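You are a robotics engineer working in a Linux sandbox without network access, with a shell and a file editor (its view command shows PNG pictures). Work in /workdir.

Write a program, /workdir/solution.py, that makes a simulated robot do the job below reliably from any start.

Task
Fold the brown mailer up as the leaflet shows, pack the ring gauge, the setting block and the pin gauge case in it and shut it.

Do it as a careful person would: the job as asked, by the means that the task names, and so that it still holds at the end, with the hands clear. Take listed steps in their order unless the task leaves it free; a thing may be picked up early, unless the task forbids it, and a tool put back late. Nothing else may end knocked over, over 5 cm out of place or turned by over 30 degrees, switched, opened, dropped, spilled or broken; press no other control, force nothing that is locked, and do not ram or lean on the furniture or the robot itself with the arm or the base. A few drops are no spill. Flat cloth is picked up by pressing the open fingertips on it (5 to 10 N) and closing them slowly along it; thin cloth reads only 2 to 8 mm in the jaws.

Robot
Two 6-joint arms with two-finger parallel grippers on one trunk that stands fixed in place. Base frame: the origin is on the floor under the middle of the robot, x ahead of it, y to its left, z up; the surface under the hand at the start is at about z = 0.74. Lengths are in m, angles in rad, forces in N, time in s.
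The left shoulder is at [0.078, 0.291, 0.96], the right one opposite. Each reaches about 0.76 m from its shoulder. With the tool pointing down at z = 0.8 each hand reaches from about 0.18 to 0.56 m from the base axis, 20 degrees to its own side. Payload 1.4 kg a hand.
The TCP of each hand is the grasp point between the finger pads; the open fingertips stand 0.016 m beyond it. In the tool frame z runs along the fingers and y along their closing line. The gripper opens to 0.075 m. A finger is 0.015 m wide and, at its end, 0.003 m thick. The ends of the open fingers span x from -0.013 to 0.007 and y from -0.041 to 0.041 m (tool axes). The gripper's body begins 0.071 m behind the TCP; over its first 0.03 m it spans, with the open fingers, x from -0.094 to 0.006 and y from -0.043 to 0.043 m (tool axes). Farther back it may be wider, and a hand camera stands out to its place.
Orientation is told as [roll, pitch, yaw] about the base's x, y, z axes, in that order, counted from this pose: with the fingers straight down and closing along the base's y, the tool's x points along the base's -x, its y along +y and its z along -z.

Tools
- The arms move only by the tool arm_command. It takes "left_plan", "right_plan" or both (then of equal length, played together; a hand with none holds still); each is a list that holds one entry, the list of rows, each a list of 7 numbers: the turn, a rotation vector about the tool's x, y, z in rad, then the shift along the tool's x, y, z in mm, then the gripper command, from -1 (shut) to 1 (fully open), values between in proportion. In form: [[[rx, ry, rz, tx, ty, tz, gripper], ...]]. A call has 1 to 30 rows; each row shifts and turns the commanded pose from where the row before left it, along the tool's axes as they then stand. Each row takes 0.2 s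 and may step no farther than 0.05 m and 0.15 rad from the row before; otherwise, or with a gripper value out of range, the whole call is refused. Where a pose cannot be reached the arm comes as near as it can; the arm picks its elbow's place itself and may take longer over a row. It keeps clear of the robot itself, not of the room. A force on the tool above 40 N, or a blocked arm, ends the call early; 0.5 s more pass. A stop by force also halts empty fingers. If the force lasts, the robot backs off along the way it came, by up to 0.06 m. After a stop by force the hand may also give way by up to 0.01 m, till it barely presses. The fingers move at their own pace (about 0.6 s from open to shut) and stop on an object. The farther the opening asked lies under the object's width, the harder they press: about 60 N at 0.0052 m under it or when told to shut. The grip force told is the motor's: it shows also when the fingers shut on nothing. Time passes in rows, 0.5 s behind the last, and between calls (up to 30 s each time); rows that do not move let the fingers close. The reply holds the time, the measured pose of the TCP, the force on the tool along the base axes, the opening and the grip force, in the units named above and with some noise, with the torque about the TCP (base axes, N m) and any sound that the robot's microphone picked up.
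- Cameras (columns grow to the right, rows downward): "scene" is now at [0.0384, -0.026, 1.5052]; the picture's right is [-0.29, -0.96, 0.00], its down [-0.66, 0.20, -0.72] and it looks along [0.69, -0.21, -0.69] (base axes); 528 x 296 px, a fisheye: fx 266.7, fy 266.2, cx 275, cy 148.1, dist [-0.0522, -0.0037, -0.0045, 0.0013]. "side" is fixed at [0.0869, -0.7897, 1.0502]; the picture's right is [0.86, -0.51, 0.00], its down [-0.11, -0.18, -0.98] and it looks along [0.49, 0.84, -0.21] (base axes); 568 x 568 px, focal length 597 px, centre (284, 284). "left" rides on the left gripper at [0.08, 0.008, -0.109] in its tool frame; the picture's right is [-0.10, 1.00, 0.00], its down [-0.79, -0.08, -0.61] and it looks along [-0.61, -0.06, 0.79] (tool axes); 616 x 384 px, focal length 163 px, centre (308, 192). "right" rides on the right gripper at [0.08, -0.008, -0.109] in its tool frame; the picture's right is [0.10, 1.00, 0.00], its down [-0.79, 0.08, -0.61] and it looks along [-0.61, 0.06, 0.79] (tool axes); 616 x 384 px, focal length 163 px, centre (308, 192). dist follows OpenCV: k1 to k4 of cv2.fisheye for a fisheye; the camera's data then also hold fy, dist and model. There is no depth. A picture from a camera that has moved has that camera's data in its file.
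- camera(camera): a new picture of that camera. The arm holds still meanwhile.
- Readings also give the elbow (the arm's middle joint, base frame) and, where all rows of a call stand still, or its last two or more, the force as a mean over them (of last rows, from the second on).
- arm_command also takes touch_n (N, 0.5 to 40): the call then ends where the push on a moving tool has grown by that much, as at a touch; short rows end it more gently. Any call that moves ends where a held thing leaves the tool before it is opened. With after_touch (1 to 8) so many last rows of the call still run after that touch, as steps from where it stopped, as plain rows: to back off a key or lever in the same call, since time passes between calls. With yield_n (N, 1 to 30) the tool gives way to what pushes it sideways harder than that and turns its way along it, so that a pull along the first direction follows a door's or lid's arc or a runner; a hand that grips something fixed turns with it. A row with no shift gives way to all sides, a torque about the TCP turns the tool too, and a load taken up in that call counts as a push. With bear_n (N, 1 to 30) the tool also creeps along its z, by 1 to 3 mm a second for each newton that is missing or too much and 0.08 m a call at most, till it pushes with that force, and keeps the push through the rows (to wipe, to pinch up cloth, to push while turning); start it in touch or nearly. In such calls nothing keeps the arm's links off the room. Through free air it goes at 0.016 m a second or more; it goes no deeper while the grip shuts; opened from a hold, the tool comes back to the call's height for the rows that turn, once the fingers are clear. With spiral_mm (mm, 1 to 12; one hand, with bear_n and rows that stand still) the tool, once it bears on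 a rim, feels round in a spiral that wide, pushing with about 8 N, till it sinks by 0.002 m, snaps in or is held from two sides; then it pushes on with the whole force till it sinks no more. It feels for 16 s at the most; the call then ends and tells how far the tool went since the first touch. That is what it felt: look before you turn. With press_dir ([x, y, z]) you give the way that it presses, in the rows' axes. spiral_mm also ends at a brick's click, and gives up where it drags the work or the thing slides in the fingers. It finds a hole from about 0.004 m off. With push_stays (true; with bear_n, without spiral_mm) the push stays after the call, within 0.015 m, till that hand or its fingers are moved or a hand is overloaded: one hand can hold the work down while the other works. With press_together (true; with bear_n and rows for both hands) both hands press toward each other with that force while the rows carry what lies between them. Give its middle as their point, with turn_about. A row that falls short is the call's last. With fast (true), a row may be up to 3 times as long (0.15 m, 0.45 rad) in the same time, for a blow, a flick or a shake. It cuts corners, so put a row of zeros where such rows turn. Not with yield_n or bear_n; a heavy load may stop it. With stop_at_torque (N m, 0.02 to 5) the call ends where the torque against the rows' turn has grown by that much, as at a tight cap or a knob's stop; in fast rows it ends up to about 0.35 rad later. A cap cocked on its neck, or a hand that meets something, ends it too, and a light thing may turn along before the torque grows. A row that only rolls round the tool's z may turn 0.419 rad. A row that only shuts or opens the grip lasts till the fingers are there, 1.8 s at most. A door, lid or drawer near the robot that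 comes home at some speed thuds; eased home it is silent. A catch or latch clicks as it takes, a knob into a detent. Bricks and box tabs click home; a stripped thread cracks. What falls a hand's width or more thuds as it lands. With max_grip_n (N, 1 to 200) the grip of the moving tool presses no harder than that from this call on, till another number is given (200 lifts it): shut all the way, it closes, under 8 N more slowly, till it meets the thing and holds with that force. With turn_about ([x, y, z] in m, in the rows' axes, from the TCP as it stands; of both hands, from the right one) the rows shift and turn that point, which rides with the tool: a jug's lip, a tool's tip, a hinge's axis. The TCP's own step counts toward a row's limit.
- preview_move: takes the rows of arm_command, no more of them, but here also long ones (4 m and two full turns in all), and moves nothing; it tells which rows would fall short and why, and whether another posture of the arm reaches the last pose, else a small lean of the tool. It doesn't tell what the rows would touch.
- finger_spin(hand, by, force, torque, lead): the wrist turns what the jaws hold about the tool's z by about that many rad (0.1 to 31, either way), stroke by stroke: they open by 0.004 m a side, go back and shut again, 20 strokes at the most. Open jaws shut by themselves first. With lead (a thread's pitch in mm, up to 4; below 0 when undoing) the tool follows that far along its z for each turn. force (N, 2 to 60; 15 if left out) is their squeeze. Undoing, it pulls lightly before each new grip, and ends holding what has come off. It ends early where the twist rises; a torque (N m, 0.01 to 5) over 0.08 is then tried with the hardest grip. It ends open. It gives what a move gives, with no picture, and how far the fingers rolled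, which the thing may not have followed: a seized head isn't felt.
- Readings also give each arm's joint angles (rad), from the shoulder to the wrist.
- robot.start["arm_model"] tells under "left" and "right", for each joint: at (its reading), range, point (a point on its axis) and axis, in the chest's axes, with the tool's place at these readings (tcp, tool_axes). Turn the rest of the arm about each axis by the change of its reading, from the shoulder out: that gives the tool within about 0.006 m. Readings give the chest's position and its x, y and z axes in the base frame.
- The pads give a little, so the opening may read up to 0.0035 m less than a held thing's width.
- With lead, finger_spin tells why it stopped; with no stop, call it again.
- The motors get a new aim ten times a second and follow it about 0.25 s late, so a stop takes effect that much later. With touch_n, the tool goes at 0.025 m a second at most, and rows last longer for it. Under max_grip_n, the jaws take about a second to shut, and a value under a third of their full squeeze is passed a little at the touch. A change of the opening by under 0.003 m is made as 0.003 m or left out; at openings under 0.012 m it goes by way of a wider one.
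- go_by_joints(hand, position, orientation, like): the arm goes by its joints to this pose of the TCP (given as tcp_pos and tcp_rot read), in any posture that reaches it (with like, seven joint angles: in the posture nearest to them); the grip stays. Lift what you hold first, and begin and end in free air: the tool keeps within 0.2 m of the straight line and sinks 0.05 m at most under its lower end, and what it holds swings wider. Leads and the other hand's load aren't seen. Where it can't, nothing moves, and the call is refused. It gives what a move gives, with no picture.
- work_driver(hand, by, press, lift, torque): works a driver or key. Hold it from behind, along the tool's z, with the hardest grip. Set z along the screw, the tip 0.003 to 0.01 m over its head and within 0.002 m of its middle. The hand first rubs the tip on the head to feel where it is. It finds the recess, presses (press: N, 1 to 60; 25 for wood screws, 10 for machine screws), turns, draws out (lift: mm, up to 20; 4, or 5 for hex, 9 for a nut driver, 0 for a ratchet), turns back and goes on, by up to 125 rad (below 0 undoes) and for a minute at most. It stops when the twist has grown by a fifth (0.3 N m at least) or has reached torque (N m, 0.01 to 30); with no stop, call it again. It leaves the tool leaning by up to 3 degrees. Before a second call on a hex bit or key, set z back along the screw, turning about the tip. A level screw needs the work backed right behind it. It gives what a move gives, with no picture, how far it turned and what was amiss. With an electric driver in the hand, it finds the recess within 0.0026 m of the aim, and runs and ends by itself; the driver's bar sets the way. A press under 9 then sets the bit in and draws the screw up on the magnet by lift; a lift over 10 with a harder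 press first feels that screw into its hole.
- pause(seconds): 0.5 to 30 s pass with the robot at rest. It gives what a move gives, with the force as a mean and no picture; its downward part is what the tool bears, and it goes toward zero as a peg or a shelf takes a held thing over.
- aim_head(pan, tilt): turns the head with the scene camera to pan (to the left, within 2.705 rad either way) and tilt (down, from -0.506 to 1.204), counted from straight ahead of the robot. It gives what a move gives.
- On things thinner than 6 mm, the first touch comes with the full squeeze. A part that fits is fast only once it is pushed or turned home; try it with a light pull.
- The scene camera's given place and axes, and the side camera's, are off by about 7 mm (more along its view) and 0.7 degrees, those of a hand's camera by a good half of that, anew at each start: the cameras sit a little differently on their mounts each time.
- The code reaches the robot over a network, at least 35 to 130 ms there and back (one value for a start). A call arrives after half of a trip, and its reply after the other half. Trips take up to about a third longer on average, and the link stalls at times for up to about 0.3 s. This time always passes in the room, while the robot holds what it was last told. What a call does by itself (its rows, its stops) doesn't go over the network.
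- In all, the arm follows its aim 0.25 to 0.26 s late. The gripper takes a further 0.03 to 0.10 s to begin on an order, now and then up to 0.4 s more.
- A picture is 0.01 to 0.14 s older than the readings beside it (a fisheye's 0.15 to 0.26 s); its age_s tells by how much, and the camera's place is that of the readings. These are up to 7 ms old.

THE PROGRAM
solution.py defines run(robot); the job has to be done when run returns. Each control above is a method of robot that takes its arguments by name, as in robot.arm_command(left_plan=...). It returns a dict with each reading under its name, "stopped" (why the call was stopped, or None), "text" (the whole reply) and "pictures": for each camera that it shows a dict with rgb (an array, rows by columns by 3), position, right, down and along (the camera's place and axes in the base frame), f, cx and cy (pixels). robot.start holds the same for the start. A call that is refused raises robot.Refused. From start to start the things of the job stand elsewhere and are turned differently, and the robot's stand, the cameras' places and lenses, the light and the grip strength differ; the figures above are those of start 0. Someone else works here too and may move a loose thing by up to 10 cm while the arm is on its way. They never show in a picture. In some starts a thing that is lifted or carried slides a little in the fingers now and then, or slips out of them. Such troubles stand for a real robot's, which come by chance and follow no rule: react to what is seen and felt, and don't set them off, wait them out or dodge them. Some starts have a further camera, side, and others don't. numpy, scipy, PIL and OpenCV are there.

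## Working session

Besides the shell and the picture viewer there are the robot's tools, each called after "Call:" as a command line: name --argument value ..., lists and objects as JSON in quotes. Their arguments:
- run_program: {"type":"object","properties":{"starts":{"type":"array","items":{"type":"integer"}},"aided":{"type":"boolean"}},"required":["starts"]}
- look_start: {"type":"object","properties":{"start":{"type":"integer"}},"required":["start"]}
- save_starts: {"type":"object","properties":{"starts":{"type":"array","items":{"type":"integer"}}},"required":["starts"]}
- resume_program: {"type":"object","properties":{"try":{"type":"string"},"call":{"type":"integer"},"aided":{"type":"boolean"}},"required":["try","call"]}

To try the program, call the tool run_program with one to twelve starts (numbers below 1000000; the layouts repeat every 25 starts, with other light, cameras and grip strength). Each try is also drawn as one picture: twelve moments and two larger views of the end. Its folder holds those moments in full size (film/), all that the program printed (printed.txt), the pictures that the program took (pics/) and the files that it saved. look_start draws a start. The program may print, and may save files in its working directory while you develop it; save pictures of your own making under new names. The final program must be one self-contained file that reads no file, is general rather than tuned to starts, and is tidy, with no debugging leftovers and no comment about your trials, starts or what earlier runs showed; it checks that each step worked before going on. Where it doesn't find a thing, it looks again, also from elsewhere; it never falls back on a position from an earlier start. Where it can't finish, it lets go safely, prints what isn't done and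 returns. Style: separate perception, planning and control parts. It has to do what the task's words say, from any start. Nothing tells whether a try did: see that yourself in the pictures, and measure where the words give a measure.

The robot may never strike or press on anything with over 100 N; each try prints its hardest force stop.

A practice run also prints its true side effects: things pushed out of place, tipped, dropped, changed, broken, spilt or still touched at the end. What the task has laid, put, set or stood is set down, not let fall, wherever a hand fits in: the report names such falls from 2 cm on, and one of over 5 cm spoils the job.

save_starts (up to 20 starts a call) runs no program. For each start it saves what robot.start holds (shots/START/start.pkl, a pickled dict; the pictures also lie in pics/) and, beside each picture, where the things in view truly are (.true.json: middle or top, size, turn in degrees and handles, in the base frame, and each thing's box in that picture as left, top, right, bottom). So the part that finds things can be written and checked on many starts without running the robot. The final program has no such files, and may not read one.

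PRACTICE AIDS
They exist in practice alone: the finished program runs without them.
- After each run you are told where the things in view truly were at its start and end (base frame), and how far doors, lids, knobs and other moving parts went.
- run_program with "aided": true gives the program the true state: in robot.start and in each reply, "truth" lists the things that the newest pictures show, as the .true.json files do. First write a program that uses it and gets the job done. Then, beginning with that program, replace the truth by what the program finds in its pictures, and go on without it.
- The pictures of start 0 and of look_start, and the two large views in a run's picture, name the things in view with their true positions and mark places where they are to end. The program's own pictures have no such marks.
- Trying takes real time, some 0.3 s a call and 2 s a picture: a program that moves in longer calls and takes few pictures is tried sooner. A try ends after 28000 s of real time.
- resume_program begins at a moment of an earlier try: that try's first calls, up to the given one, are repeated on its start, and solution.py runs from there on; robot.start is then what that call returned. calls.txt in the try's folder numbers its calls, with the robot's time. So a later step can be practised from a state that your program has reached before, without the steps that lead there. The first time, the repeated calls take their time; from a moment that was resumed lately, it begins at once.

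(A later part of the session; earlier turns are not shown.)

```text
truly, parts that move: brown mailer right front ear turns from 90 (shut) to 0 (open) degrees: -0 at the start, -17.6 to 172 on the way, 89.6 at the end; brown mailer right outer wall turns from 90 (shut) to 0 (open) degrees: -0 at the start, -6.1 to 90.4 on the way, 89.6 at the end; brown mailer right wall top turns from 90 (shut) to 0 (open) degrees: 0 at the start, -1 to 93.6 on the way, 91.1 at the end; brown mailer right inner wall turns from 90 (shut) to 0 (open) degrees: 0 at the start, 0 to 121.6 on the way, 88.4 at the end; brown mailer front wall turns from 90 (shut) to 0 (open) degrees: 0 at the start, 0 to 144.2 on the way, 89.4 at the end; brown mailer left wall top turns from 90 (shut) to 0 (open) degrees: 0 at the start, -0.7 to 94.9 on the way, 92.2 at the end; brown mailer left inner wall turns from 90 (shut) to 0 (open) degrees: 0 at the start, 0 to 123.1 on the way, 87.3 at the end; brown mailer left outer wall turns from 90 (shut) to 0 (open) degrees: 0 at the start, 0 to 90.4 on the way, 89.6 at the end
Trying again: a move fell short: stopped in row 7 (right hand): the force on the tool passed its limit at 40 N (the readings are from after the stop); the commanded pose is now the measured one
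The mailer is folded, packed and shut.

start 103: the program ran to its end; ended at 1052 s after 491 calls; force stops 1, the hardest at 40 N; side effects: none; picture: runs/125_start103/film.png
truly, at the start (base frame, m): brown mailer middle [0.349, -0.005, 0.741], turned -98.0 degrees; ring gauge middle [0.485, 0.337, 0.748], turned -25.0 degrees; brown mailer inside top [0.353, -0.005, 0.743], turned -98.0 degrees; setting block middle [0.506, 0.159, 0.748], turned 115.0 degrees; pin gauge case middle [0.476, -0.406, 0.748], turned 40.0 degrees; brown mailer left wall top middle [0.375, 0.173, 0.741], turned to 0.0 degrees (shut 90.0, open 0.0); brown mailer right outer wall middle [0.329, -0.143, 0.741], turned to -0.0 degrees (shut 90.0, open 0.0); brown mailer left inner wall middle [0.38, 0.212, 0.741], turned to 0.0 degrees (shut 90.0, open 0.0); brown mailer left outer wall middle [0.369, 0.134, 0.741], turned to 0.0 degrees (shut 90.0, open 0.0); brown mailer right wall top middle [0.323, -0.183, 0.741], turned to 0.0 degrees (shut 90.0, open 0.0); brown mailer right front ear middle [0.235, -0.117, 0.741], turned to -0.0 degrees (shut 90.0, open 0.0); brown mailer left front ear middle [0.271, 0.136, 0.741], turned to -0.0 degrees (shut 90.0, open 0.0); brown mailer right inner wall middle [0.317, -0.221, 0.741], turned to 0.0 degrees (shut 90.0, open 0.0); brown mailer right back ear middle [0.426, -0.145, 0.741], turned to 0.0 degrees (shut 90.0, open 0.0); brown mailer front wall middle [0.252, 0.009, 0.741], turned to 0.0 degrees (shut 90.0, open 0.0); brown mailer left back ear middle [0.463, 0.108, 0.741], turned to 0.0 degrees (shut 90.0, open 0.0)
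truly, at the end (base frame, m): brown mailer middle [0.401, 0.009, 0.741], turned -92.0 degrees; ring gauge middle [0.402, 0.055, 0.751], turned -26.0 degrees; brown mailer inside top [0.405, 0.009, 0.743], turned -92.0 degrees; setting block middle [0.395, 0.005, 0.751], turned 178.0 degrees; pin gauge case middle [0.395, -0.043, 0.751], turned 0.0 degrees; brown mailer left wall top middle [0.405, 0.109, 0.814], turned to 92.2 degrees (shut 90.0, open 0.0); brown mailer right wall top middle [0.397, -0.091, 0.814], turned to 91.9 degrees (shut 90.0, open 0.0); brown mailer left outer wall middle [0.405, 0.112, 0.778], turned to 89.6 degrees (shut 90.0, open 0.0); brown mailer right outer wall middle [0.396, -0.095, 0.778], turned to 89.6 degrees (shut 90.0, open 0.0); brown mailer left front ear middle [0.371, 0.11, 0.777], turned to 89.6 degrees (shut 90.0, open 0.0); brown mailer left inner wall middle [0.405, 0.105, 0.778], turned to 87.2 degrees (shut 90.0, open 0.0); brown mailer left lid wing middle [0.406, 0.101, 0.785], turned to 89.2 degrees (shut 90.0, open 0.0); brown mailer right front ear middle [0.362, -0.09, 0.777], turned to 89.6 degrees (shut 90.0, open 0.0); brown mailer left back ear middle [0.438, 0.107, 0.776], turned to 89.6 degrees (shut 90.0, open 0.0); brown mailer right inner wall middle [0.397, -0.088, 0.778], turned to 87.6 degrees (shut 90.0, open 0.0); brown mailer right back ear middle [0.43, -0.093, 0.776], turned to 89.6 degrees (shut 90.0, open 0.0)
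truly, parts that move: brown mailer left wall top turns from 90 (shut) to 0 (open) degrees: 0 at the start, -0.7 to 94.9 on the way, 92.2 at the end; brown mailer right outer wall turns from 90 (shut) to 0 (open) degrees: -0 at the start, -5.2 to 90.3 on the way, 89.6 at the end; brown mailer left inner wall turns from 90 (shut) to 0 (open) degrees: 0 at the start, 0 to 123.9 on the way, 87.2 at the end; brown mailer left outer wall turns from 90 (shut) to 0 (open) degrees: 0 at the start, -0.4 to 90.4 on the way, 89.6 at the end; brown mailer right wall top turns from 90 (shut) to 0 (open) degrees: 0 at the start, -0.9 to 99.8 on the way, 91.9 at the end; brown mailer right front ear turns from 90 (shut) to 0 (open) degrees: -0 at the start, -19.1 to 172 on the way, 89.6 at the end; brown mailer left front ear turns from 90 (shut) to 0 (open) degrees: -0 at the start, -19.1 to 172 on the way, 89.6 at the end; brown mailer right inner wall turns from 90 (shut) to 0 (open) degrees: 0 at the start, 0 to 99.7 on the way, 87.6 at the end
Trying again: a move fell short: stopped in row 3 (right hand): the force on the tool passed its limit at 40 N (the readings are from after the stop); the commanded pose is now the measured one
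The mailer is folded, packed and shut.

start 104: the program ran to its end; ended at 1175 s after 533 calls; force stops 0; side effects: none; picture: runs/125_start104/film.png
truly, at the start (base frame, m): brown mailer middle [0.376, -0.002, 0.741], turned -82.0 degrees; ring gauge middle [0.26, 0.26, 0.748], turned -92.0 degrees; brown mailer inside top [0.38, -0.001, 0.743], turned -82.0 degrees; setting block middle [0.438, 0.394, 0.748], turned 144.0 degrees; pin gauge case middle [0.447, -0.426, 0.748], turned -156.0 degrees; brown mailer right front ear middle [0.298, -0.141, 0.741], turned to 0.0 degrees (shut 90.0, open 0.0); brown mailer right outer wall middle [0.396, -0.14, 0.741], turned to -0.0 degrees (shut 90.0, open 0.0); brown mailer left inner wall middle [0.346, 0.215, 0.741], turned to 0.0 degrees (shut 90.0, open 0.0); brown mailer left wall top middle [0.351, 0.177, 0.741], turned to 0.0 degrees (shut 90.0, open 0.0); brown mailer right wall top middle [0.401, -0.18, 0.741], turned to 0.0 degrees (shut 90.0, open 0.0); brown mailer front wall middle [0.279, -0.015, 0.741], turned to 0.0 degrees (shut 90.0, open 0.0); brown mailer left outer wall middle [0.357, 0.137, 0.741], turned to -0.0 degrees (shut 90.0, open 0.0); brown mailer right inner wall middle [0.407, -0.219, 0.741], turned to 0.0 degrees (shut 90.0, open 0.0); brown mailer left front ear middle [0.263, 0.111, 0.741], turned to -0.0 degrees (shut 90.0, open 0.0); brown mailer left back ear middle [0.454, 0.138, 0.741], turned to 0.0 degrees (shut 90.0, open 0.0); brown mailer right back ear middle [0.49, -0.114, 0.741], turned to 0.0 degrees (shut 90.0, open 0.0)
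truly, at the end (base frame, m): brown mailer middle [0.398, 0.0, 0.741], turned -89.0 degrees; ring gauge middle [0.394, 0.049, 0.751], turned -125.0 degrees; brown mailer inside top [0.402, 0.0, 0.743], turned -89.0 degrees; setting block middle [0.405, -0.002, 0.751], turned 176.0 degrees; pin gauge case middle [0.397, -0.049, 0.751], turned -177.0 degrees; brown mailer right wall top middle [0.399, -0.1, 0.814], turned to 91.4 degrees (shut 90.0, open 0.0); brown mailer left wall top middle [0.396, 0.1, 0.814], turned to 92.1 degrees (shut 90.0, open 0.0); brown mailer right outer wall middle [0.399, -0.104, 0.778], turned to 89.6 degrees (shut 90.0, open 0.0); brown mailer left outer wall middle [0.396, 0.103, 0.778], turned to 89.6 degrees (shut 90.0, open 0.0); brown mailer right front ear middle [0.365, -0.101, 0.777], turned to 89.6 degrees (shut 90.0, open 0.0); brown mailer right inner wall middle [0.399, -0.097, 0.778], turned to 88.1 degrees (shut 90.0, open 0.0); brown mailer left inner wall middle [0.396, 0.096, 0.778], turned to 87.3 degrees (shut 90.0, open 0.0); brown mailer left front ear middle [0.362, 0.099, 0.777], turned to 89.6 degrees (shut 90.0, open 0.0); brown mailer left lid wing middle [0.398, 0.092, 0.785], turned to 89.2 degrees (shut 90.0, open 0.0); brown mailer left back ear middle [0.43, 0.1, 0.776], turned to 89.6 degrees (shut 90.0, open 0.0); brown mailer right lid wing middle [0.4, -0.087, 0.785], turned to 100.9 degrees (shut 90.0, open 0.0)
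truly, parts that move: brown mailer right front ear turns from 90 (shut) to 0 (open) degrees: 0 at the start, -18.2 to 172 on the way, 89.6 at the end; brown mailer right outer wall turns from 90 (shut) to 0 (open) degrees: -0 at the start, -5.6 to 90.3 on the way, 89.6 at the end; brown mailer left inner wall turns from 90 (shut) to 0 (open) degrees: 0 at the start, 0 to 112.4 on the way, 87.3 at the end; brown mailer left wall top turns from 90 (shut) to 0 (open) degrees: 0 at the start, -0.7 to 94.9 on the way, 92.1 at the end; brown mailer right wall top turns from 90 (shut) to 0 (open) degrees: 0 at the start, -1 to 99.4 on the way, 91.4 at the end; brown mailer front wall turns from 90 (shut) to 0 (open) degrees: 0 at the start, 0 to 144.4 on the way, 89.4 at the end; brown mailer left outer wall turns from 90 (shut) to 0 (open) degrees: -0 at the start, -0.9 to 90.3 on the way, 89.6 at the end; brown mailer right inner wall turns from 90 (shut) to 0 (open) degrees: 0 at the start, 0 to 107.4 on the way, 88.1 at the end
The mailer is folded, packed and shut.

start 105: the program ran to its end; ended at 1357 s after 538 calls; force stops 2, the hardest at 40 N; side effects: none; picture: runs/125_start105/film.png
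truly, at the start (base frame, m): brown mailer middle [0.328, -0.159, 0.741], turned -73.0 degrees; ring gauge middle [0.256, 0.138, 0.748], turned -80.0 degrees; brown mailer inside top [0.331, -0.158, 0.743], turned -73.0 degrees; setting block middle [0.552, 0.188, 0.748], turned -123.0 degrees; pin gauge case middle [0.271, -0.491, 0.748], turned 21.0 degrees; brown mailer left inner wall middle [0.265, 0.051, 0.741], turned to 0.0 degrees (shut 90.0, open 0.0); brown mailer left wall top middle [0.276, 0.014, 0.741], turned to 0.0 degrees (shut 90.0, open 0.0); brown mailer left outer wall middle [0.288, -0.025, 0.741], turned to -0.0 degrees (shut 90.0, open 0.0); brown mailer right front ear middle [0.271, -0.309, 0.741], turned to -0.0 degrees (shut 90.0, open 0.0); brown mailer right outer wall middle [0.367, -0.293, 0.741], turned to 0.0 degrees (shut 90.0, open 0.0); brown mailer front wall middle [0.234, -0.187, 0.741], turned to 0.0 degrees (shut 90.0, open 0.0); brown mailer right wall top middle [0.379, -0.331, 0.741], turned to 0.0 degrees (shut 90.0, open 0.0); brown mailer left front ear middle [0.199, -0.064, 0.741], turned to -0.0 degrees (shut 90.0, open 0.0); brown mailer left back ear middle [0.384, -0.009, 0.741], turned to 0.0 degrees (shut 90.0, open 0.0); brown mailer right inner wall middle [0.39, -0.369, 0.741], turned to 0.0 degrees (shut 90.0, open 0.0); brown mailer right back ear middle [0.457, -0.254, 0.741], turned to 0.0 degrees (shut 90.0, open 0.0)
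truly, at the end (base frame, m): brown mailer middle [0.386, -0.075, 0.741], turned -90.0 degrees; ring gauge middle [0.331, 0.284, 0.748], turned -23.0 degrees; brown mailer inside top [0.39, -0.075, 0.743], turned -90.0 degrees; setting block middle [0.574, 0.245, 0.748], turned 175.0 degrees; pin gauge case middle [0.271, -0.491, 0.748], turned 21.0 degrees; brown mailer left inner wall middle [0.388, 0.132, 0.769], turned to 42.7 degrees (shut 90.0, open 0.0); brown mailer right inner wall middle [0.385, -0.294, 0.742], turned to 0.6 degrees (shut 90.0, open 0.0); brown mailer right wall top middle [0.385, -0.255, 0.742], turned to -0.6 degrees (shut 90.0, open 0.0); brown mailer left wall top middle [0.387, 0.105, 0.742], turned to 4.5 degrees (shut 90.0, open 0.0); brown mailer right lid wing middle [0.487, -0.195, 0.867], turned to -0.8 degrees (shut 90.0, open 0.0); brown mailer right outer wall middle [0.385, -0.215, 0.742], turned to 0.0 degrees (shut 90.0, open 0.0); brown mailer left outer wall middle [0.387, 0.065, 0.742], turned to 0.2 degrees (shut 90.0, open 0.0); brown mailer left lid wing middle [0.487, 0.043, 0.867], turned to 1.8 degrees (shut 90.0, open 0.0); brown mailer right front ear middle [0.349, -0.176, 0.779], turned to 88.0 degrees (shut 90.0, open 0.0); brown mailer right back ear middle [0.425, -0.176, 0.78], turned to 88.1 degrees (shut 90.0, open 0.0); brown mailer left front ear middle [0.35, 0.025, 0.779], turned to 90.3 degrees (shut 90.0, open 0.0)
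truly, parts that move: brown mailer left inner wall turns from 90 (shut) to 0 (open) degrees: 0 at the start, 0 to 80 on the way, 42.7 at the end; brown mailer left wall top turns from 90 (shut) to 0 (open) degrees: 0 at the start, -0.8 to 14.7 on the way, 4.5 at the end; brown mailer left outer wall turns from 90 (shut) to 0 (open) degrees: -0 at the start, -0.5 to 1.3 on the way, 0.2 at the end; brown mailer right front ear turns from 90 (shut) to 0 (open) degrees: -0 at the start, -16.6 to 172 on the way, 88 at the end; brown mailer right outer wall turns from 90 (shut) to 0 (open) degrees: 0 at the start, -0.8 to 2.4 on the way, 0 at the end; brown mailer front wall turns from 90 (shut) to 0 (open) degrees: 0 at the start, 0 to 143.8 on the way, 85.7 at the end; brown mailer right wall top turns from 90 (shut) to 0 (open) degrees: 0 at the start, -1.1 to 5.3 on the way, -0.6 at the end; brown mailer left front ear turns from 90 (shut) to 0 (open) degrees: -0 at the start, -16.6 to 172 on the way, 90.3 at the end
Trying again: a move fell short: stopped in row 3 (right hand): the force on the tool passed its limit at 40 N (the readings are from after the stop); the commanded pose is now the measured one
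Trying again: a move fell short: stopped in row 3 (left hand): the force on the tool passed its limit at 40 N (the readings are from after the stop); the commanded pose is now the measured one
Could not lock the left side wall: 5 tries did not do it, left outer at 1, left ridge at 98, left inner at 90. Not done: lock the left side wall; lock the right side wall; press the left side wall home; pack the setting block; pack the ring gauge; pack the pin gauge case; fold the left wing in; fold the right wing in; fold the tuck flap; shut the lid

start 106: the program ran to its end; ended at 1029 s after 498 calls; force stops 0; side effects: none; picture: runs/125_start106/film.png
truly, at the start (base frame, m): brown mailer middle [0.417, 0.023, 0.741], turned -103.0 degrees; ring gauge middle [0.493, 0.34, 0.748], turned 89.0 degrees; brown mailer inside top [0.421, 0.022, 0.743], turned -103.0 degrees; setting block middle [0.592, 0.166, 0.748], turned -156.0 degrees; pin gauge case middle [0.382, -0.516, 0.748], turned 33.0 degrees; brown mailer right front ear middle [0.293, -0.079, 0.741], turned to 0.0 degrees (shut 90.0, open 0.0); brown mailer right outer wall middle [0.385, -0.113, 0.742], turned to 0.0 degrees (shut 90.0, open 0.0); brown mailer right wall top middle [0.375, -0.152, 0.742], turned to 0.0 degrees (shut 90.0, open 0.0); brown mailer right inner wall middle [0.366, -0.19, 0.742], turned to 0.0 degrees (shut 90.0, open 0.0); brown mailer left front ear middle [0.352, 0.169, 0.741], turned to -0.0 degrees (shut 90.0, open 0.0); brown mailer front wall middle [0.322, 0.045, 0.741], turned to 0.0 degrees (shut 90.0, open 0.0); brown mailer right back ear middle [0.482, -0.124, 0.742], turned to 0.0 degrees (shut 90.0, open 0.0); brown mailer left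 outer wall middle [0.449, 0.159, 0.741], turned to 0.0 degrees (shut 90.0, open 0.0); brown mailer left wall top middle [0.459, 0.198, 0.741], turned to 0.0 degrees (shut 90.0, open 0.0); brown mailer left inner wall middle [0.468, 0.236, 0.741], turned to 0.0 degrees (shut 90.0, open 0.0); brown mailer back wall middle [0.513, 0.0, 0.742], turned to 0.0 degrees (shut 90.0, open 0.0)
truly, at the end (base frame, m): brown mailer middle [0.395, 0.005, 0.741], turned -89.0 degrees; ring gauge middle [0.389, 0.05, 0.751], turned 116.0 degrees; brown mailer inside top [0.399, 0.005, 0.743], turned -89.0 degrees; setting block middle [0.391, 0.001, 0.751], turned 180.0 degrees; brown mailer left wall top middle [0.392, 0.105, 0.814], turned to 92.2 degrees (shut 90.0, open 0.0); brown mailer right wall top middle [0.397, -0.096, 0.815], turned to 89.4 degrees (shut 90.0, open 0.0); brown mailer left outer wall middle [0.392, 0.108, 0.778], turned to 89.6 degrees (shut 90.0, open 0.0); brown mailer right outer wall middle [0.397, -0.099, 0.778], turned to 89.6 degrees (shut 90.0, open 0.0); brown mailer left front ear middle [0.358, 0.104, 0.777], turned to 89.6 degrees (shut 90.0, open 0.0); brown mailer left inner wall middle [0.393, 0.101, 0.778], turned to 87.3 degrees (shut 90.0, open 0.0); brown mailer left lid wing middle [0.394, 0.097, 0.785], turned to 89.2 degrees (shut 90.0, open 0.0); brown mailer right front ear middle [0.363, -0.096, 0.777], turned to 89.5 degrees (shut 90.0, open 0.0); brown mailer right inner wall middle [0.397, -0.092, 0.779], turned to 90.0 degrees (shut 90.0, open 0.0); brown mailer left back ear middle [0.426, 0.105, 0.776], turned to 89.6 degrees (shut 90.0, open 0.0); brown mailer right back ear middle [0.43, -0.095, 0.776], turned to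 89.6 degrees (shut 90.0, open 0.0); brown mailer right lid wing middle [0.398, -0.082, 0.785], turned to 100.7 degrees (shut 90.0, open 0.0)
truly, parts that move: brown mailer right front ear turns from 90 (shut) to 0 (open) degrees: 0 at the start, -17.4 to 172 on the way, 89.5 at the end; brown mailer right outer wall turns from 90 (shut) to 0 (open) degrees: 0 at the start, -5.6 to 90.4 on the way, 89.6 at the end; brown mailer right wall top turns from 90 (shut) to 0 (open) degrees: 0 at the start, -0.8 to 92.2 on the way, 89.4 at the end; brown mailer right inner wall turns from 90 (shut) to 0 (open) degrees: 0 at the start, 0 to 126 on the way, 90 at the end; brown mailer left front ear turns from 90 (shut) to 0 (open) degrees: -0 at the start, -17.4 to 172 on the way, 89.6 at the end; brown mailer front wall turns from 90 (shut) to 0 (open) degrees: 0 at the start, 0 to 144.1 on the way, 89.4 at the end; brown mailer right back ear turns from 90 (shut) to 0 (open) degrees: 0 at the start, -26.1 to 172 on the way, 89.6 at the end; brown mailer left outer wall turns from 90 (shut) to 0 (open) degrees: 0 at the start, -0.5 to 90.3 on the way, 89.6 at the end
The mailer is folded, packed and shut.

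start 107: the program ran to its end; ended at 1077 s after 490 calls; force stops 0; side effects: none; picture: runs/125_start107/film.png
truly, at the start (base frame, m): brown mailer middle [0.375, -0.025, 0.741], turned -79.0 degrees; ring gauge middle [0.448, 0.342, 0.748], turned -44.0 degrees; brown mailer inside top [0.379, -0.024, 0.743], turned -79.0 degrees; setting block middle [0.659, 0.227, 0.748], turned 126.0 degrees; pin gauge case middle [0.626, -0.335, 0.748], turned -178.0 degrees; brown mailer left inner wall middle [0.333, 0.19, 0.741], turned to 0.0 degrees (shut 90.0, open 0.0); brown mailer left wall top middle [0.34, 0.152, 0.741], turned to 0.0 degrees (shut 90.0, open 0.0); brown mailer left outer wall middle [0.348, 0.113, 0.741], turned to 0.0 degrees (shut 90.0, open 0.0); brown mailer left back ear middle [0.445, 0.119, 0.741], turned to 0.0 degrees (shut 90.0, open 0.0); brown mailer left front ear middle [0.256, 0.082, 0.741], turned to -0.0 degrees (shut 90.0, open 0.0); brown mailer right front ear middle [0.304, -0.168, 0.741], turned to -0.0 degrees (shut 90.0, open 0.0); brown mailer right outer wall middle [0.402, -0.162, 0.741], turned to -0.0 degrees (shut 90.0, open 0.0); brown mailer front wall middle [0.279, -0.043, 0.741], turned to 0.0 degrees (shut 90.0, open 0.0); brown mailer right wall top middle [0.409, -0.201, 0.741], turned to 0.0 degrees (shut 90.0, open 0.0); brown mailer left lid wing middle [0.543, 0.13, 0.741], turned to 0.0 degrees (shut 90.0, open 0.0); brown mailer right inner wall middle [0.417, -0.24, 0.741], turned to 0.0 degrees (shut 90.0, open 0.0)
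truly, at the end (base frame, m): brown mailer middle [0.404, -0.003, 0.741], turned -88.0 degrees; ring gauge middle [0.403, 0.046, 0.751], turned -42.0 degrees; brown mailer inside top [0.408, -0.003, 0.743], turned -88.0 degrees; setting block middle [0.4, -0.005, 0.751], turned -178.0 degrees; pin gauge case middle [0.4, -0.054, 0.751], turned -176.0 degrees; brown mailer left wall top middle [0.4, 0.097, 0.814], turned to 91.5 degrees (shut 90.0, open 0.0); brown mailer right wall top middle [0.408, -0.103, 0.815], turned to 88.2 degrees (shut 90.0, open 0.0); brown mailer left outer wall middle [0.4, 0.101, 0.778], turned to 89.6 degrees (shut 90.0, open 0.0); brown mailer right outer wall middle [0.408, -0.106, 0.778], turned to 89.6 degrees (shut 90.0, open 0.0); brown mailer right front ear middle [0.374, -0.104, 0.777], turned to 89.6 degrees (shut 90.0, open 0.0); brown mailer left front ear middle [0.366, 0.096, 0.777], turned to 89.6 degrees (shut 90.0, open 0.0); brown mailer left inner wall middle [0.4, 0.094, 0.778], turned to 88.0 degrees (shut 90.0, open 0.0); brown mailer left lid wing middle [0.402, 0.09, 0.785], turned to 89.2 degrees (shut 90.0, open 0.0); brown mailer right inner wall middle [0.408, -0.099, 0.779], turned to 91.2 degrees (shut 90.0, open 0.0); brown mailer left back ear middle [0.433, 0.099, 0.776], turned to 89.6 degrees (shut 90.0, open 0.0); brown mailer right lid wing middle [0.409, -0.09, 0.785], turned to 100.6 degrees (shut 90.0, open 0.0)
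truly, parts that move: brown mailer left inner wall turns from 90 (shut) to 0 (open) degrees: 0 at the start, 0 to 125.8 on the way, 88 at the end; brown mailer left wall top turns from 90 (shut) to 0 (open) degrees: 0 at the start, -0.7 to 94.9 on the way, 91.5 at the end; brown mailer left outer wall turns from 90 (shut) to 0 (open) degrees: 0 at the start, -0.3 to 90.5 on the way, 89.6 at the end; brown mailer left back ear turns from 90 (shut) to 0 (open) degrees: 0 at the start, -25.6 to 172 on the way, 89.6 at the end; brown mailer left front ear turns from 90 (shut) to 0 (open) degrees: -0 at the start, -19.4 to 172 on the way, 89.6 at the end; brown mailer right front ear turns from 90 (shut) to 0 (open) degrees: -0 at the start, -19.4 to 172 on the way, 89.6 at the end; brown mailer right outer wall turns from 90 (shut) to 0 (open) degrees: -0 at the start, -4.9 to 90.4 on the way, 89.6 at the end; brown mailer front wall turns from 90 (shut) to 0 (open) degrees: 0 at the start, 0 to 144.9 on the way, 89.4 at the end
The mailer is folded, packed and shut.

start 108: the program ran to its end; ended at 1051 s after 503 calls; force stops 0; side effects: none; picture: runs/125_start108/film.png
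truly, at the start (base frame, m): brown mailer middle [0.291, 0.031, 0.741], turned -111.0 degrees; ring gauge middle [0.487, 0.234, 0.748], turned -138.0 degrees; brown mailer inside top [0.295, 0.029, 0.743], turned -111.0 degrees; setting block middle [0.495, 0.388, 0.748], turned 28.0 degrees; pin gauge case middle [0.47, -0.29, 0.748], turned 159.0 degrees; brown mailer right outer wall middle [0.241, -0.1, 0.741], turned to -0.0 degrees (shut 90.0, open 0.0); brown mailer right wall top middle [0.227, -0.137, 0.741], turned to 0.0 degrees (shut 90.0, open 0.0); brown mailer right back ear middle [0.336, -0.123, 0.741], turned to 0.0 degrees (shut 90.0, open 0.0); brown mailer left wall top middle [0.356, 0.199, 0.741], turned to 0.0 degrees (shut 90.0, open 0.0); brown mailer left inner wall middle [0.37, 0.235, 0.741], turned to 0.0 degrees (shut 90.0, open 0.0); brown mailer left outer wall middle [0.341, 0.161, 0.741], turned to 0.0 degrees (shut 90.0, open 0.0); brown mailer right front ear middle [0.155, -0.054, 0.741], turned to -0.0 degrees (shut 90.0, open 0.0); brown mailer right inner wall middle [0.213, -0.174, 0.741], turned to 0.0 degrees (shut 90.0, open 0.0); brown mailer left front ear middle [0.247, 0.184, 0.741], turned to -0.0 degrees (shut 90.0, open 0.0); brown mailer back wall middle [0.383, -0.004, 0.741], turned to -0.0 degrees (shut 90.0, open 0.0); brown mailer front wall middle [0.2, 0.066, 0.741], turned to 0.0 degrees (shut 90.0, open 0.0)
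truly, at the end (base frame, m): brown mailer middle [0.391, 0.009, 0.741], turned -96.0 degrees; ring gauge middle [0.391, 0.057, 0.751], turned -139.0 degrees; brown mailer inside top [0.395, 0.009, 0.743], turned -96.0 degrees; setting block middle [0.393, 0.007, 0.751], turned -7.0 degrees; pin gauge case middle [0.384, -0.041, 0.751], turned 175.0 degrees; brown mailer left wall top middle [0.402, 0.109, 0.814], turned to 92.8 degrees (shut 90.0, open 0.0); brown mailer right wall top middle [0.381, -0.091, 0.814], turned to 91.0 degrees (shut 90.0, open 0.0); brown mailer left outer wall middle [0.402, 0.112, 0.778], turned to 89.6 degrees (shut 90.0, open 0.0); brown mailer right outer wall middle [0.38, -0.094, 0.778], turned to 89.6 degrees (shut 90.0, open 0.0); brown mailer left front ear middle [0.368, 0.112, 0.777], turned to 89.6 degrees (shut 90.0, open 0.0); brown mailer left inner wall middle [0.401, 0.105, 0.778], turned to 86.6 degrees (shut 90.0, open 0.0); brown mailer left lid wing middle [0.402, 0.101, 0.785], turned to 89.2 degrees (shut 90.0, open 0.0); brown mailer right inner wall middle [0.381, -0.087, 0.778], turned to 88.4 degrees (shut 90.0, open 0.0); brown mailer left back ear middle [0.435, 0.105, 0.776], turned to 89.6 degrees (shut 90.0, open 0.0); brown mailer right back ear middle [0.414, -0.094, 0.776], turned to 89.6 degrees (shut 90.0, open 0.0); brown mailer right lid wing middle [0.384, -0.077, 0.785], turned to 100.9 degrees (shut 90.0, open 0.0)
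truly, parts that move: brown mailer right outer wall turns from 90 (shut) to 0 (open) degrees: -0 at the start, -7.1 to 90.3 on the way, 89.6 at the end; brown mailer right wall top turns from 90 (shut) to 0 (open) degrees: 0 at the start, -0.9 to 99.8 on the way, 91 at the end; brown mailer right back ear turns from 90 (shut) to 0 (open) degrees: 0 at the start, -27.5 to 172 on the way, 89.6 at the end; brown mailer left wall top turns from 90 (shut) to 0 (open) degrees: 0 at the start, -0.7 to 94.9 on the way, 92.8 at the end; brown mailer left inner wall turns from 90 (shut) to 0 (open) degrees: 0 at the start, -0.1 to 111.3 on the way, 86.6 at the end; brown mailer left outer wall turns from 90 (shut) to 0 (open) degrees: 0 at the start, 0 to 90.3 on the way, 89.6 at the end; brown mailer right front ear turns from 90 (shut) to 0 (open) degrees: -0 at the start, -17.7 to 172 on the way, 89.5 at the end; brown mailer right inner wall turns from 90 (shut) to 0 (open) degrees: 0 at the start, 0 to 108 on the way, 88.4 at the end
The mailer is folded, packed and shut.

start 109: the program ran to its end; ended at 1091 s after 522 calls; force stops 1, the hardest at 40 N; side effects: none; picture: runs/125_start109/film.png
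truly, at the start (base frame, m): brown mailer middle [0.318, 0.057, 0.741], turned -96.0 degrees; ring gauge middle [0.341, 0.346, 0.748], turned -25.0 degrees; brown mailer inside top [0.322, 0.057, 0.743], turned -96.0 degrees; setting block middle [0.521, 0.23, 0.748], turned -82.0 degrees; pin gauge case middle [0.502, -0.295, 0.748], turned 153.0 degrees; brown mailer right outer wall middle [0.304, -0.082, 0.741], turned to -0.0 degrees (shut 90.0, open 0.0); brown mailer left inner wall middle [0.34, 0.275, 0.741], turned to 0.0 degrees (shut 90.0, open 0.0); brown mailer right wall top middle [0.3, -0.122, 0.741], turned to 0.0 degrees (shut 90.0, open 0.0); brown mailer left wall top middle [0.336, 0.236, 0.741], turned to 0.0 degrees (shut 90.0, open 0.0); brown mailer right back ear middle [0.401, -0.08, 0.741], turned to 0.0 degrees (shut 90.0, open 0.0); brown mailer right inner wall middle [0.296, -0.161, 0.741], turned to 0.0 degrees (shut 90.0, open 0.0); brown mailer left outer wall middle [0.332, 0.196, 0.741], turned to 0.0 degrees (shut 90.0, open 0.0); brown mailer right front ear middle [0.209, -0.06, 0.741], turned to -0.0 degrees (shut 90.0, open 0.0); brown mailer left back ear middle [0.427, 0.174, 0.741], turned to 0.0 degrees (shut 90.0, open 0.0); brown mailer back wall middle [0.415, 0.047, 0.741], turned to -0.0 degrees (shut 90.0, open 0.0); brown mailer left front ear middle [0.234, 0.194, 0.741], turned to -0.0 degrees (shut 90.0, open 0.0)
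truly, at the end (base frame, m): brown mailer middle [0.383, -0.006, 0.741], turned -88.0 degrees; ring gauge middle [0.383, 0.043, 0.751], turned -63.0 degrees; brown mailer inside top [0.387, -0.006, 0.743], turned -88.0 degrees; setting block middle [0.386, -0.01, 0.751], turned 3.0 degrees; brown mailer left wall top middle [0.379, 0.094, 0.814], turned to 91.7 degrees (shut 90.0, open 0.0); brown mailer right wall top middle [0.386, -0.106, 0.814], turned to 91.4 degrees (shut 90.0, open 0.0); brown mailer left outer wall middle [0.379, 0.098, 0.778], turned to 89.6 degrees (shut 90.0, open 0.0); brown mailer right outer wall middle [0.386, -0.109, 0.778], turned to 89.6 degrees (shut 90.0, open 0.0); brown mailer left inner wall middle [0.379, 0.091, 0.778], turned to 87.7 degrees (shut 90.0, open 0.0); brown mailer left lid wing middle [0.381, 0.087, 0.785], turned to 89.2 degrees (shut 90.0, open 0.0); brown mailer left front ear middle [0.345, 0.093, 0.777], turned to 89.6 degrees (shut 90.0, open 0.0); brown mailer left back ear middle [0.412, 0.095, 0.776], turned to 89.6 degrees (shut 90.0, open 0.0); brown mailer right front ear middle [0.352, -0.107, 0.777], turned to 89.6 degrees (shut 90.0, open 0.0); brown mailer right inner wall middle [0.386, -0.102, 0.778], turned to 88.1 degrees (shut 90.0, open 0.0); brown mailer right back ear middle [0.42, -0.105, 0.776], turned to 89.6 degrees (shut 90.0, open 0.0); brown mailer right lid wing middle [0.387, -0.093, 0.785], turned to 100.9 degrees (shut 90.0, open 0.0)
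truly, parts that move: brown mailer right outer wall turns from 90 (shut) to 0 (open) degrees: -0 at the start, -5.9 to 90.3 on the way, 89.6 at the end; brown mailer left inner wall turns from 90 (shut) to 0 (open) degrees: 0 at the start, 0 to 122.7 on the way, 87.7 at the end; brown mailer right wall top turns from 90 (shut) to 0 (open) degrees: 0 at the start, -0.9 to 99.8 on the way, 91.4 at the end; brown mailer left wall top turns from 90 (shut) to 0 (open) degrees: 0 at the start, -0.8 to 94.9 on the way, 91.7 at the end; brown mailer right back ear turns from 90 (shut) to 0 (open) degrees: 0 at the start, -27.8 to 172 on the way, 89.6 at the end; brown mailer right inner wall turns from 90 (shut) to 0 (open) degrees: 0 at the start, 0 to 101.6 on the way, 88.1 at the end; brown mailer left outer wall turns from 90 (shut) to 0 (open) degrees: 0 at the start, -0.3 to 90.4 on the way, 89.6 at the end; brown mailer right front ear turns from 90 (shut) to 0 (open) degrees: -0 at the start, -17.9 to 172 on the way, 89.6 at the end
Trying again: a move fell short: stopped in row 7 (right hand): the force on the tool passed its limit at 40 N (the readings are from after the stop); the commanded pose is now the measured one
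The mailer is folded, packed and shut.

start 110: the program ran to its end; ended at 1210 s after 580 calls; force stops 3, the hardest at 40 N; side effects: none; picture: runs/125_start110/film.png
truly, at the start (base frame, m): brown mailer middle [0.293, 0.013, 0.741], turned -104.0 degrees; ring gauge middle [0.48, 0.149, 0.748], turned -7.0 degrees; brown mailer inside top [0.297, 0.012, 0.743], turned -104.0 degrees; setting block middle [0.461, 0.264, 0.748], turned -179.0 degrees; pin gauge case middle [0.285, -0.409, 0.748], turned 144.0 degrees; brown mailer right back ear middle [0.357, -0.133, 0.741], turned to 0.0 degrees (shut 90.0, open 0.0); brown mailer right wall top middle [0.251, -0.161, 0.741], turned to 0.0 degrees (shut 90.0, open 0.0); brown mailer right outer wall middle [0.26, -0.123, 0.741], turned to -0.0 degrees (shut 90.0, open 0.0); brown mailer right inner wall middle [0.242, -0.2, 0.741], turned to 0.0 degrees (shut 90.0, open 0.0); brown mailer right lid wing middle [0.454, -0.148, 0.741], turned to 0.0 degrees (shut 90.0, open 0.0); brown mailer back wall middle [0.389, -0.01, 0.741], turned to -0.0 degrees (shut 90.0, open 0.0); brown mailer right front ear middle [0.169, -0.088, 0.741], turned to -0.0 degrees (shut 90.0, open 0.0); brown mailer lid middle [0.482, -0.032, 0.741], turned to -0.0 degrees (shut 90.0, open 0.0); brown mailer left inner wall middle [0.344, 0.226, 0.741], turned to 0.0 degrees (shut 90.0, open 0.0); brown mailer front wall middle [0.198, 0.036, 0.741], turned to 0.0 degrees (shut 90.0, open 0.0); brown mailer tuck flap middle [0.572, -0.054, 0.741], turned to -0.0 degrees (shut 90.0, open 0.0)
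truly, at the end (base frame, m): brown mailer middle [0.38, 0.001, 0.741], turned -91.0 degrees; ring gauge middle [0.373, 0.051, 0.751], turned -4.0 degrees; brown mailer inside top [0.384, 0.001, 0.743], turned -91.0 degrees; setting block middle [0.38, 0.0, 0.751], turned 179.0 degrees; pin gauge case middle [0.378, -0.046, 0.751], turned 180.0 degrees; brown mailer left wall top middle [0.382, 0.101, 0.814], turned to 91.7 degrees (shut 90.0, open 0.0); brown mailer right wall top middle [0.378, -0.099, 0.814], turned to 91.6 degrees (shut 90.0, open 0.0); brown mailer left outer wall middle [0.382, 0.105, 0.778], turned to 89.6 degrees (shut 90.0, open 0.0); brown mailer left front ear middle [0.348, 0.102, 0.777], turned to 89.6 degrees (shut 90.0, open 0.0); brown mailer left inner wall middle [0.382, 0.098, 0.778], turned to 87.8 degrees (shut 90.0, open 0.0); brown mailer left lid wing middle [0.383, 0.094, 0.785], turned to 89.2 degrees (shut 90.0, open 0.0); brown mailer right outer wall middle [0.378, -0.102, 0.778], turned to 89.6 degrees (shut 90.0, open 0.0); brown mailer left back ear middle [0.415, 0.101, 0.776], turned to 89.6 degrees (shut 90.0, open 0.0); brown mailer right front ear middle [0.344, -0.098, 0.777], turned to 89.6 degrees (shut 90.0, open 0.0); brown mailer right inner wall middle [0.379, -0.095, 0.778], turned to 87.9 degrees (shut 90.0, open 0.0); brown mailer right back ear middle [0.412, -0.099, 0.776], turned to 89.6 degrees (shut 90.0, open 0.0)
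truly, parts that move: brown mailer right back ear turns from 90 (shut) to 0 (open) degrees: 0 at the start, -26.4 to 172 on the way, 89.6 at the end; brown mailer right wall top turns from 90 (shut) to 0 (open) degrees: 0 at the start, -0.9 to 99.8 on the way, 91.6 at the end; brown mailer right outer wall turns from 90 (shut) to 0 (open) degrees: -0 at the start, -5 to 90.3 on the way, 89.6 at the end; brown mailer right inner wall turns from 90 (shut) to 0 (open) degrees: 0 at the start, 0 to 108.2 on the way, 87.9 at the end; brown mailer right lid wing turns from 90 (shut) to 0 (open) degrees: 0 at the start, -1.3 to 172 on the way, 100.5 at the end; brown mailer back wall turns from 90 (shut) to 0 (open) degrees: -0 at the start, -0 to 147.1 on the way, 90.7 at the end; brown mailer right front ear turns from 90 (shut) to 0 (open) degrees: -0 at the start, -17.2 to 172 on the way, 89.6 at the end; brown mailer lid turns from 90 (shut) to 0 (open) degrees: -0 at the start, -46.3 to 91.5 on the way, 91.5 at the end
Trying again: a move fell short: stopped in row 7 (right hand): the force on the tool passed its limit at 40 N (the readings are from after the stop); the commanded pose is now the measured one
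Trying again: a move fell short: stopped in row 7 (right hand): the force on the tool passed its limit at 40 N (the readings are from after the stop); the commanded pose is now the measured one
Trying again: a move fell short: stopped in row 7 (right hand): the force on the tool passed its limit at 40 N (the readings are from after the stop); the commanded pose is now the measured one
The mailer is folded, packed and shut.

start 111: the program ran to its end; ended at 1162 s after 555 calls; force stops 0; side effects: none; picture: runs/125_start111/film.png
truly, at the start (base frame, m): brown mailer middle [0.269, -0.123, 0.741], turned -81.0 degrees; ring gauge middle [0.284, 0.201, 0.748], turned 103.0 degrees; brown mailer inside top [0.273, -0.123, 0.743], turned -81.0 degrees; setting block middle [0.534, 0.247, 0.748], turned 56.0 degrees; pin gauge case middle [0.467, -0.393, 0.748], turned 156.0 degrees; brown mailer left inner wall middle [0.234, 0.093, 0.741], turned to 0.0 degrees (shut 90.0, open 0.0); brown mailer left wall top middle [0.24, 0.054, 0.741], turned to 0.0 degrees (shut 90.0, open 0.0); brown mailer left back ear middle [0.344, 0.019, 0.741], turned to 0.0 degrees (shut 90.0, open 0.0); brown mailer left outer wall middle [0.246, 0.015, 0.741], turned to 0.0 degrees (shut 90.0, open 0.0); brown mailer left lid wing middle [0.442, 0.026, 0.741], turned to 0.0 degrees (shut 90.0, open 0.0); brown mailer right outer wall middle [0.292, -0.261, 0.741], turned to -0.0 degrees (shut 90.0, open 0.0); brown mailer right wall top middle [0.299, -0.301, 0.741], turned to 0.0 degrees (shut 90.0, open 0.0); brown mailer right back ear middle [0.386, -0.233, 0.741], turned to 0.0 degrees (shut 90.0, open 0.0); brown mailer right inner wall middle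 [0.305, -0.339, 0.741], turned to 0.0 degrees (shut 90.0, open 0.0); brown mailer left front ear middle [0.153, -0.013, 0.741], turned to -0.0 degrees (shut 90.0, open 0.0); brown mailer right front ear middle [0.195, -0.265, 0.741], turned to -0.0 degrees (shut 90.0, open 0.0)
truly, at the end (base frame, m): brown mailer middle [0.397, -0.014, 0.741], turned -89.0 degrees; ring gauge middle [0.395, 0.033, 0.751], turned 42.0 degrees; brown mailer inside top [0.401, -0.014, 0.743], turned -89.0 degrees; setting block middle [0.395, -0.018, 0.751], turned 1.0 degrees; brown mailer right wall top middle [0.4, -0.115, 0.814], turned to 90.7 degrees (shut 90.0, open 0.0); brown mailer left wall top middle [0.395, 0.086, 0.814], turned to 92.1 degrees (shut 90.0, open 0.0); brown mailer right outer wall middle [0.4, -0.118, 0.778], turned to 89.6 degrees (shut 90.0, open 0.0); brown mailer left outer wall middle [0.395, 0.089, 0.778], turned to 89.6 degrees (shut 90.0, open 0.0); brown mailer left inner wall middle [0.395, 0.082, 0.778], turned to 87.3 degrees (shut 90.0, open 0.0); brown mailer left lid wing middle [0.397, 0.078, 0.785], turned to 89.2 degrees (shut 90.0, open 0.0); brown mailer left front ear middle [0.361, 0.085, 0.777], turned to 89.6 degrees (shut 90.0, open 0.0); brown mailer right back ear middle [0.433, -0.114, 0.776], turned to 89.6 degrees (shut 90.0, open 0.0); brown mailer left back ear middle [0.428, 0.086, 0.776], turned to 89.6 degrees (shut 90.0, open 0.0); brown mailer right lid wing middle [0.401, -0.101, 0.785], turned to 100.9 degrees (shut 90.0, open 0.0); brown mailer lid middle [0.398, -0.014, 0.812], turned to 91.5 degrees (shut 90.0, open 0.0); brown mailer tuck flap middle [0.339, -0.016, 0.777], turned to 88.1 degrees (shut 90.0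, open 0.0)
truly, parts that move: brown mailer left inner wall turns from 90 (shut) to 0 (open) degrees: 0 at the start, -0.1 to 111.1 on the way, 87.3 at the end; brown mailer left wall top turns from 90 (shut) to 0 (open) degrees: 0 at the start, -0.8 to 94.8 on the way, 92.1 at the end; brown mailer left back ear turns from 90 (shut) to 0 (open) degrees: 0 at the start, -27.2 to 172 on the way, 89.6 at the end; brown mailer left outer wall turns from 90 (shut) to 0 (open) degrees: 0 at the start, -0.9 to 90.3 on the way, 89.6 at the end; brown mailer left lid wing turns from 90 (shut) to 0 (open) degrees: 0 at the start, -38.8 to 172 on the way, 89.2 at the end; brown mailer right outer wall turns from 90 (shut) to 0 (open) degrees: -0 at the start, -6.5 to 90.4 on the way, 89.6 at the end; brown mailer right wall top turns from 90 (shut) to 0 (open) degrees: 0 at the start, -0.8 to 93.5 on the way, 90.7 at the end; brown mailer right back ear turns from 90 (shut) to 0 (open) degrees: 0 at the start, -27.2 to 172 on the way, 89.6 at the end
Trying again: the ring gauge slipped out of the fingers
The mailer is folded, packed and shut.
```

```bash
cd /workdir && cp solution.py dev/final_125.py && cat dev/s.sh dev/l.sh && dev/s.sh 123 | cut -c1-260; ls runs/125_start105 runs/125_start105/film; ls runs/125_start105/pics | wc -l
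```

```text
#!/bin/bash
# s.sh RUN: one-glance summary of all starts of a run
for d in /workdir/runs/$1_start*; do echo "== $(basename $d): $(grep -c 'click' $d/log.txt) click calls; ridge cycles $(awk '/== lock the left/{k=1} /== lock the right/{k=2} /38 -?110 17.*w1[5-9] /{n[k]++} END{print n[1] "," n[2]}' $d/log.txt)"
grep -E '^(\* (PRINT|CRASH|end|tray)|!! )' $d/log.txt | grep -v -e "heard: click" -e "PRINT DONE" | sed -E 's/; the commanded.*//; s/ (L|R)(fe|be|o)=(89|90)//g' | cut -c1-150; done
#!/bin/bash
# l.sh RUN START [from to]: brief log, or all lines of calls from..to
d=$(ls -d /workdir/runs/$1_start$2)
if [ -z "$3" ]; then grep -E '^(\*|!!)' $d/log.txt | cut -c1-220; else awk -v a=$3 -v b=$4 '{ if (match($0,/^#[0-9]+/)) n=substr($0,2,RLENGTH-1)+0; if (n>=a && n<=b) print }' $d/log.txt | cut -c1-260; fi
== 123_start25: 2 click calls; ridge cycles 2,2
* tray scene setting block (12 -9 -11) true (6 -6 -1)
* tray scene ring gauge (-2 45 -3) true (-8 44 -9)
* tray scene pin gauge case (6 -53 5) true (-4 -52 2)
* end 552 F=89 B=91 Lt=91 Li=88 Lw=89 Rt=90 Ri=90 Lid=85 T=95 Rw=93
== 123_start26: 2 click calls; ridge cycles 1,3
!! #340 ['stopped in row 11 (left hand): the held thing left the tool
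!! #375 ['stopped in row 11 (right hand): the held thing left the tool
* tray scene setting block (0 -5 6) true (-7 -3 0)
* tray scene ring gauge (3 49 -2) true (-1 49 -39)
* tray scene pin gauge case (14 -52 4) true (2 -49 -179)
* end 527 B=91 Lt=92 Li=87 Rt=90 Ri=90 Rw=95 Lid=92 F=89 Lw=89 T=88
== 123_start27: 2 click calls; ridge cycles 2,1
!! #354 ['stopped in row 7 (left hand): the force on the tool passed its limit at 40 N (the readings are from after the stop)
* PRINT Trying again: a move fell short: stopped in row 7 (left hand): the force on the tool passed its limit at 40 N (the readings are from after the
* tray scene setting block (6 -5 -2) true (2 -3 179)
* tray scene ring gauge (-2 50 -2) true (-7 49 -101)
* tray scene pin gauge case (-1 -52 2) true (-4 -49 -178)
* end 574 F=89 B=91 Li=88 Rt=92 Ri=88 Rw=95 Lt=91 Lw=89 Lid=92 T=88
== 123_start30: 2 click calls; ridge cycles 3,2
* tray scene setting block (1 -5 5) true (-4 -3 -179)
* tray scene ring gauge (0 50 1) true (-5 50 -76)
* tray scene pin gauge case (-1 -57 13) true (-4 -53 1)
* end 558 F=89 B=91 Lt=92 Li=88 Rt=92 Ri=87 Lid=92 Rw=92 Lw=89 T=88
== 123_start32: 2 click calls; ridge cycles 2,3
* tray scene setting block (-4 -5 -5) true (-7 -6 -179)
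* tray scene ring gauge (2 47 -1) true (-1 47 -43)
* tray scene pin gauge case (-1 -52 0) true (-3 -49 -178)
* end 462 F=89 Lt=92 Li=88 Rt=90 Ri=90 Lw=89 B=91 Lid=92 T=88 Rw=91
== 123_start43: 2 click calls; ridge cycles 4,1
* tray scene setting block (4 -5 -1) true (2 -1 179)
* tray scene ring gauge (7 47 -1) true (2 47 10)
* tray scene pin gauge case (2 -53 0) true (-4 -50 2)
* end 488 B=91 Lt=92 Li=88 Lw=89 Rt=91 Ri=88 Rw=96 F=89 Lid=92 T=88
== 123_start53: 2 click calls; ridge cycles 1,2
* tray scene setting block (-1 -5 5) true (-8 -5 179)
* tray scene ring gauge (2 47 5) true (-4 48 -15)
* tray scene pin gauge case (-6 -55 -3) true (-9 -52 0)
* end 472 F=89 B=91 Lt=92 Rt=90 Ri=89 Li=88 Rw=96 Lid=92 Lw=89 T=88
== 123_start54: 2 click calls; ridge cycles 3,2
* tray scene setting block (8 -9 0) true (6 -6 179)
* tray scene ring gauge (-1 47 0) true (-2 45 -123)
* tray scene pin gauge case (4 -55 0) true (-2 -51 -179)
!! #457 ['stopped in row 1 (right hand): the held thing left the tool
* end 468 F=89 B=91 Lid=92 Lt=91 Li=89 Lw=89 Rt=91 Ri=88 T=88 Rw=96
== 123_start62: 2 click calls; ridge cycles 2,2
!! #319 ['stopped in row 11 (right hand): the held thing left the tool
* tray scene setting block (0 -6 -3) true (-4 -5 1)
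* tray scene ring gauge (-2 46 -2) true (-7 47 162)
* tray scene pin gauge case (15 -51 -1) true (-2 -47 180)
!! #464 ['stopped in row 4 (right hand): the held thing left the tool
* end 475 F=89 Lt=92 Li=87 Rt=90 Ri=90 B=91 Lid=91 Lw=89 Rw=91 T=88
== 123_start67: 2 click calls; ridge cycles 1,2
* tray scene setting block (6 -5 0) true (1 -3 0)
* tray scene ring gauge (7 48 -1) true (3 47 111)
* tray scene pin gauge case (-3 -53 7) true (-8 -49 180)
* end 517 B=91 Lid=92 T=88 Lw=89 Rt=92 Ri=88 Rw=92 Lt=90 Li=89 F=89
== 123_start73: 2 click calls; ridge cycles 2,5
* tray scene setting block (8 -5 -3) true (0 -2 -1)
* tray scene ring gauge (7 47 -3) true (2 47 -38)
* tray scene pin gauge case (-3 -51 -3) true (-3 -50 1)
* end 506 F=89 B=91 Lt=92 Li=87 Rt=90 Ri=90 Lw=89 Lid=92 T=88 Rw=95
== 123_start74: 2 click calls; ridge cycles 4,1
* tray scene setting block (3 -2 175) true (-6 -4 -179)
* tray scene ring gauge (-1 47 2) true (-8 44 43)
* tray scene pin gauge case (-4 -53 -4) true (-8 -52 180)
!! #531 ['stopped in row 8 (right hand): the held thing left the tool
* end 541 F=89 B=91 Lid=92 Rt=82 Ri=98 Rw=89 Lt=92 Li=87 Lw=103 T=88
runs/125_start105:
calls.txt
film
film.png
pics
printed.txt
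solution.py

runs/125_start105/film:
00_0s.png
01_78s.png
02_146s.png
03_293s.png
04_356s.png
05_480s.png
06_583s.png
07_697s.png
08_843s.png
09_1033s.png
10_1204s.png
11_1357s.png
218
```

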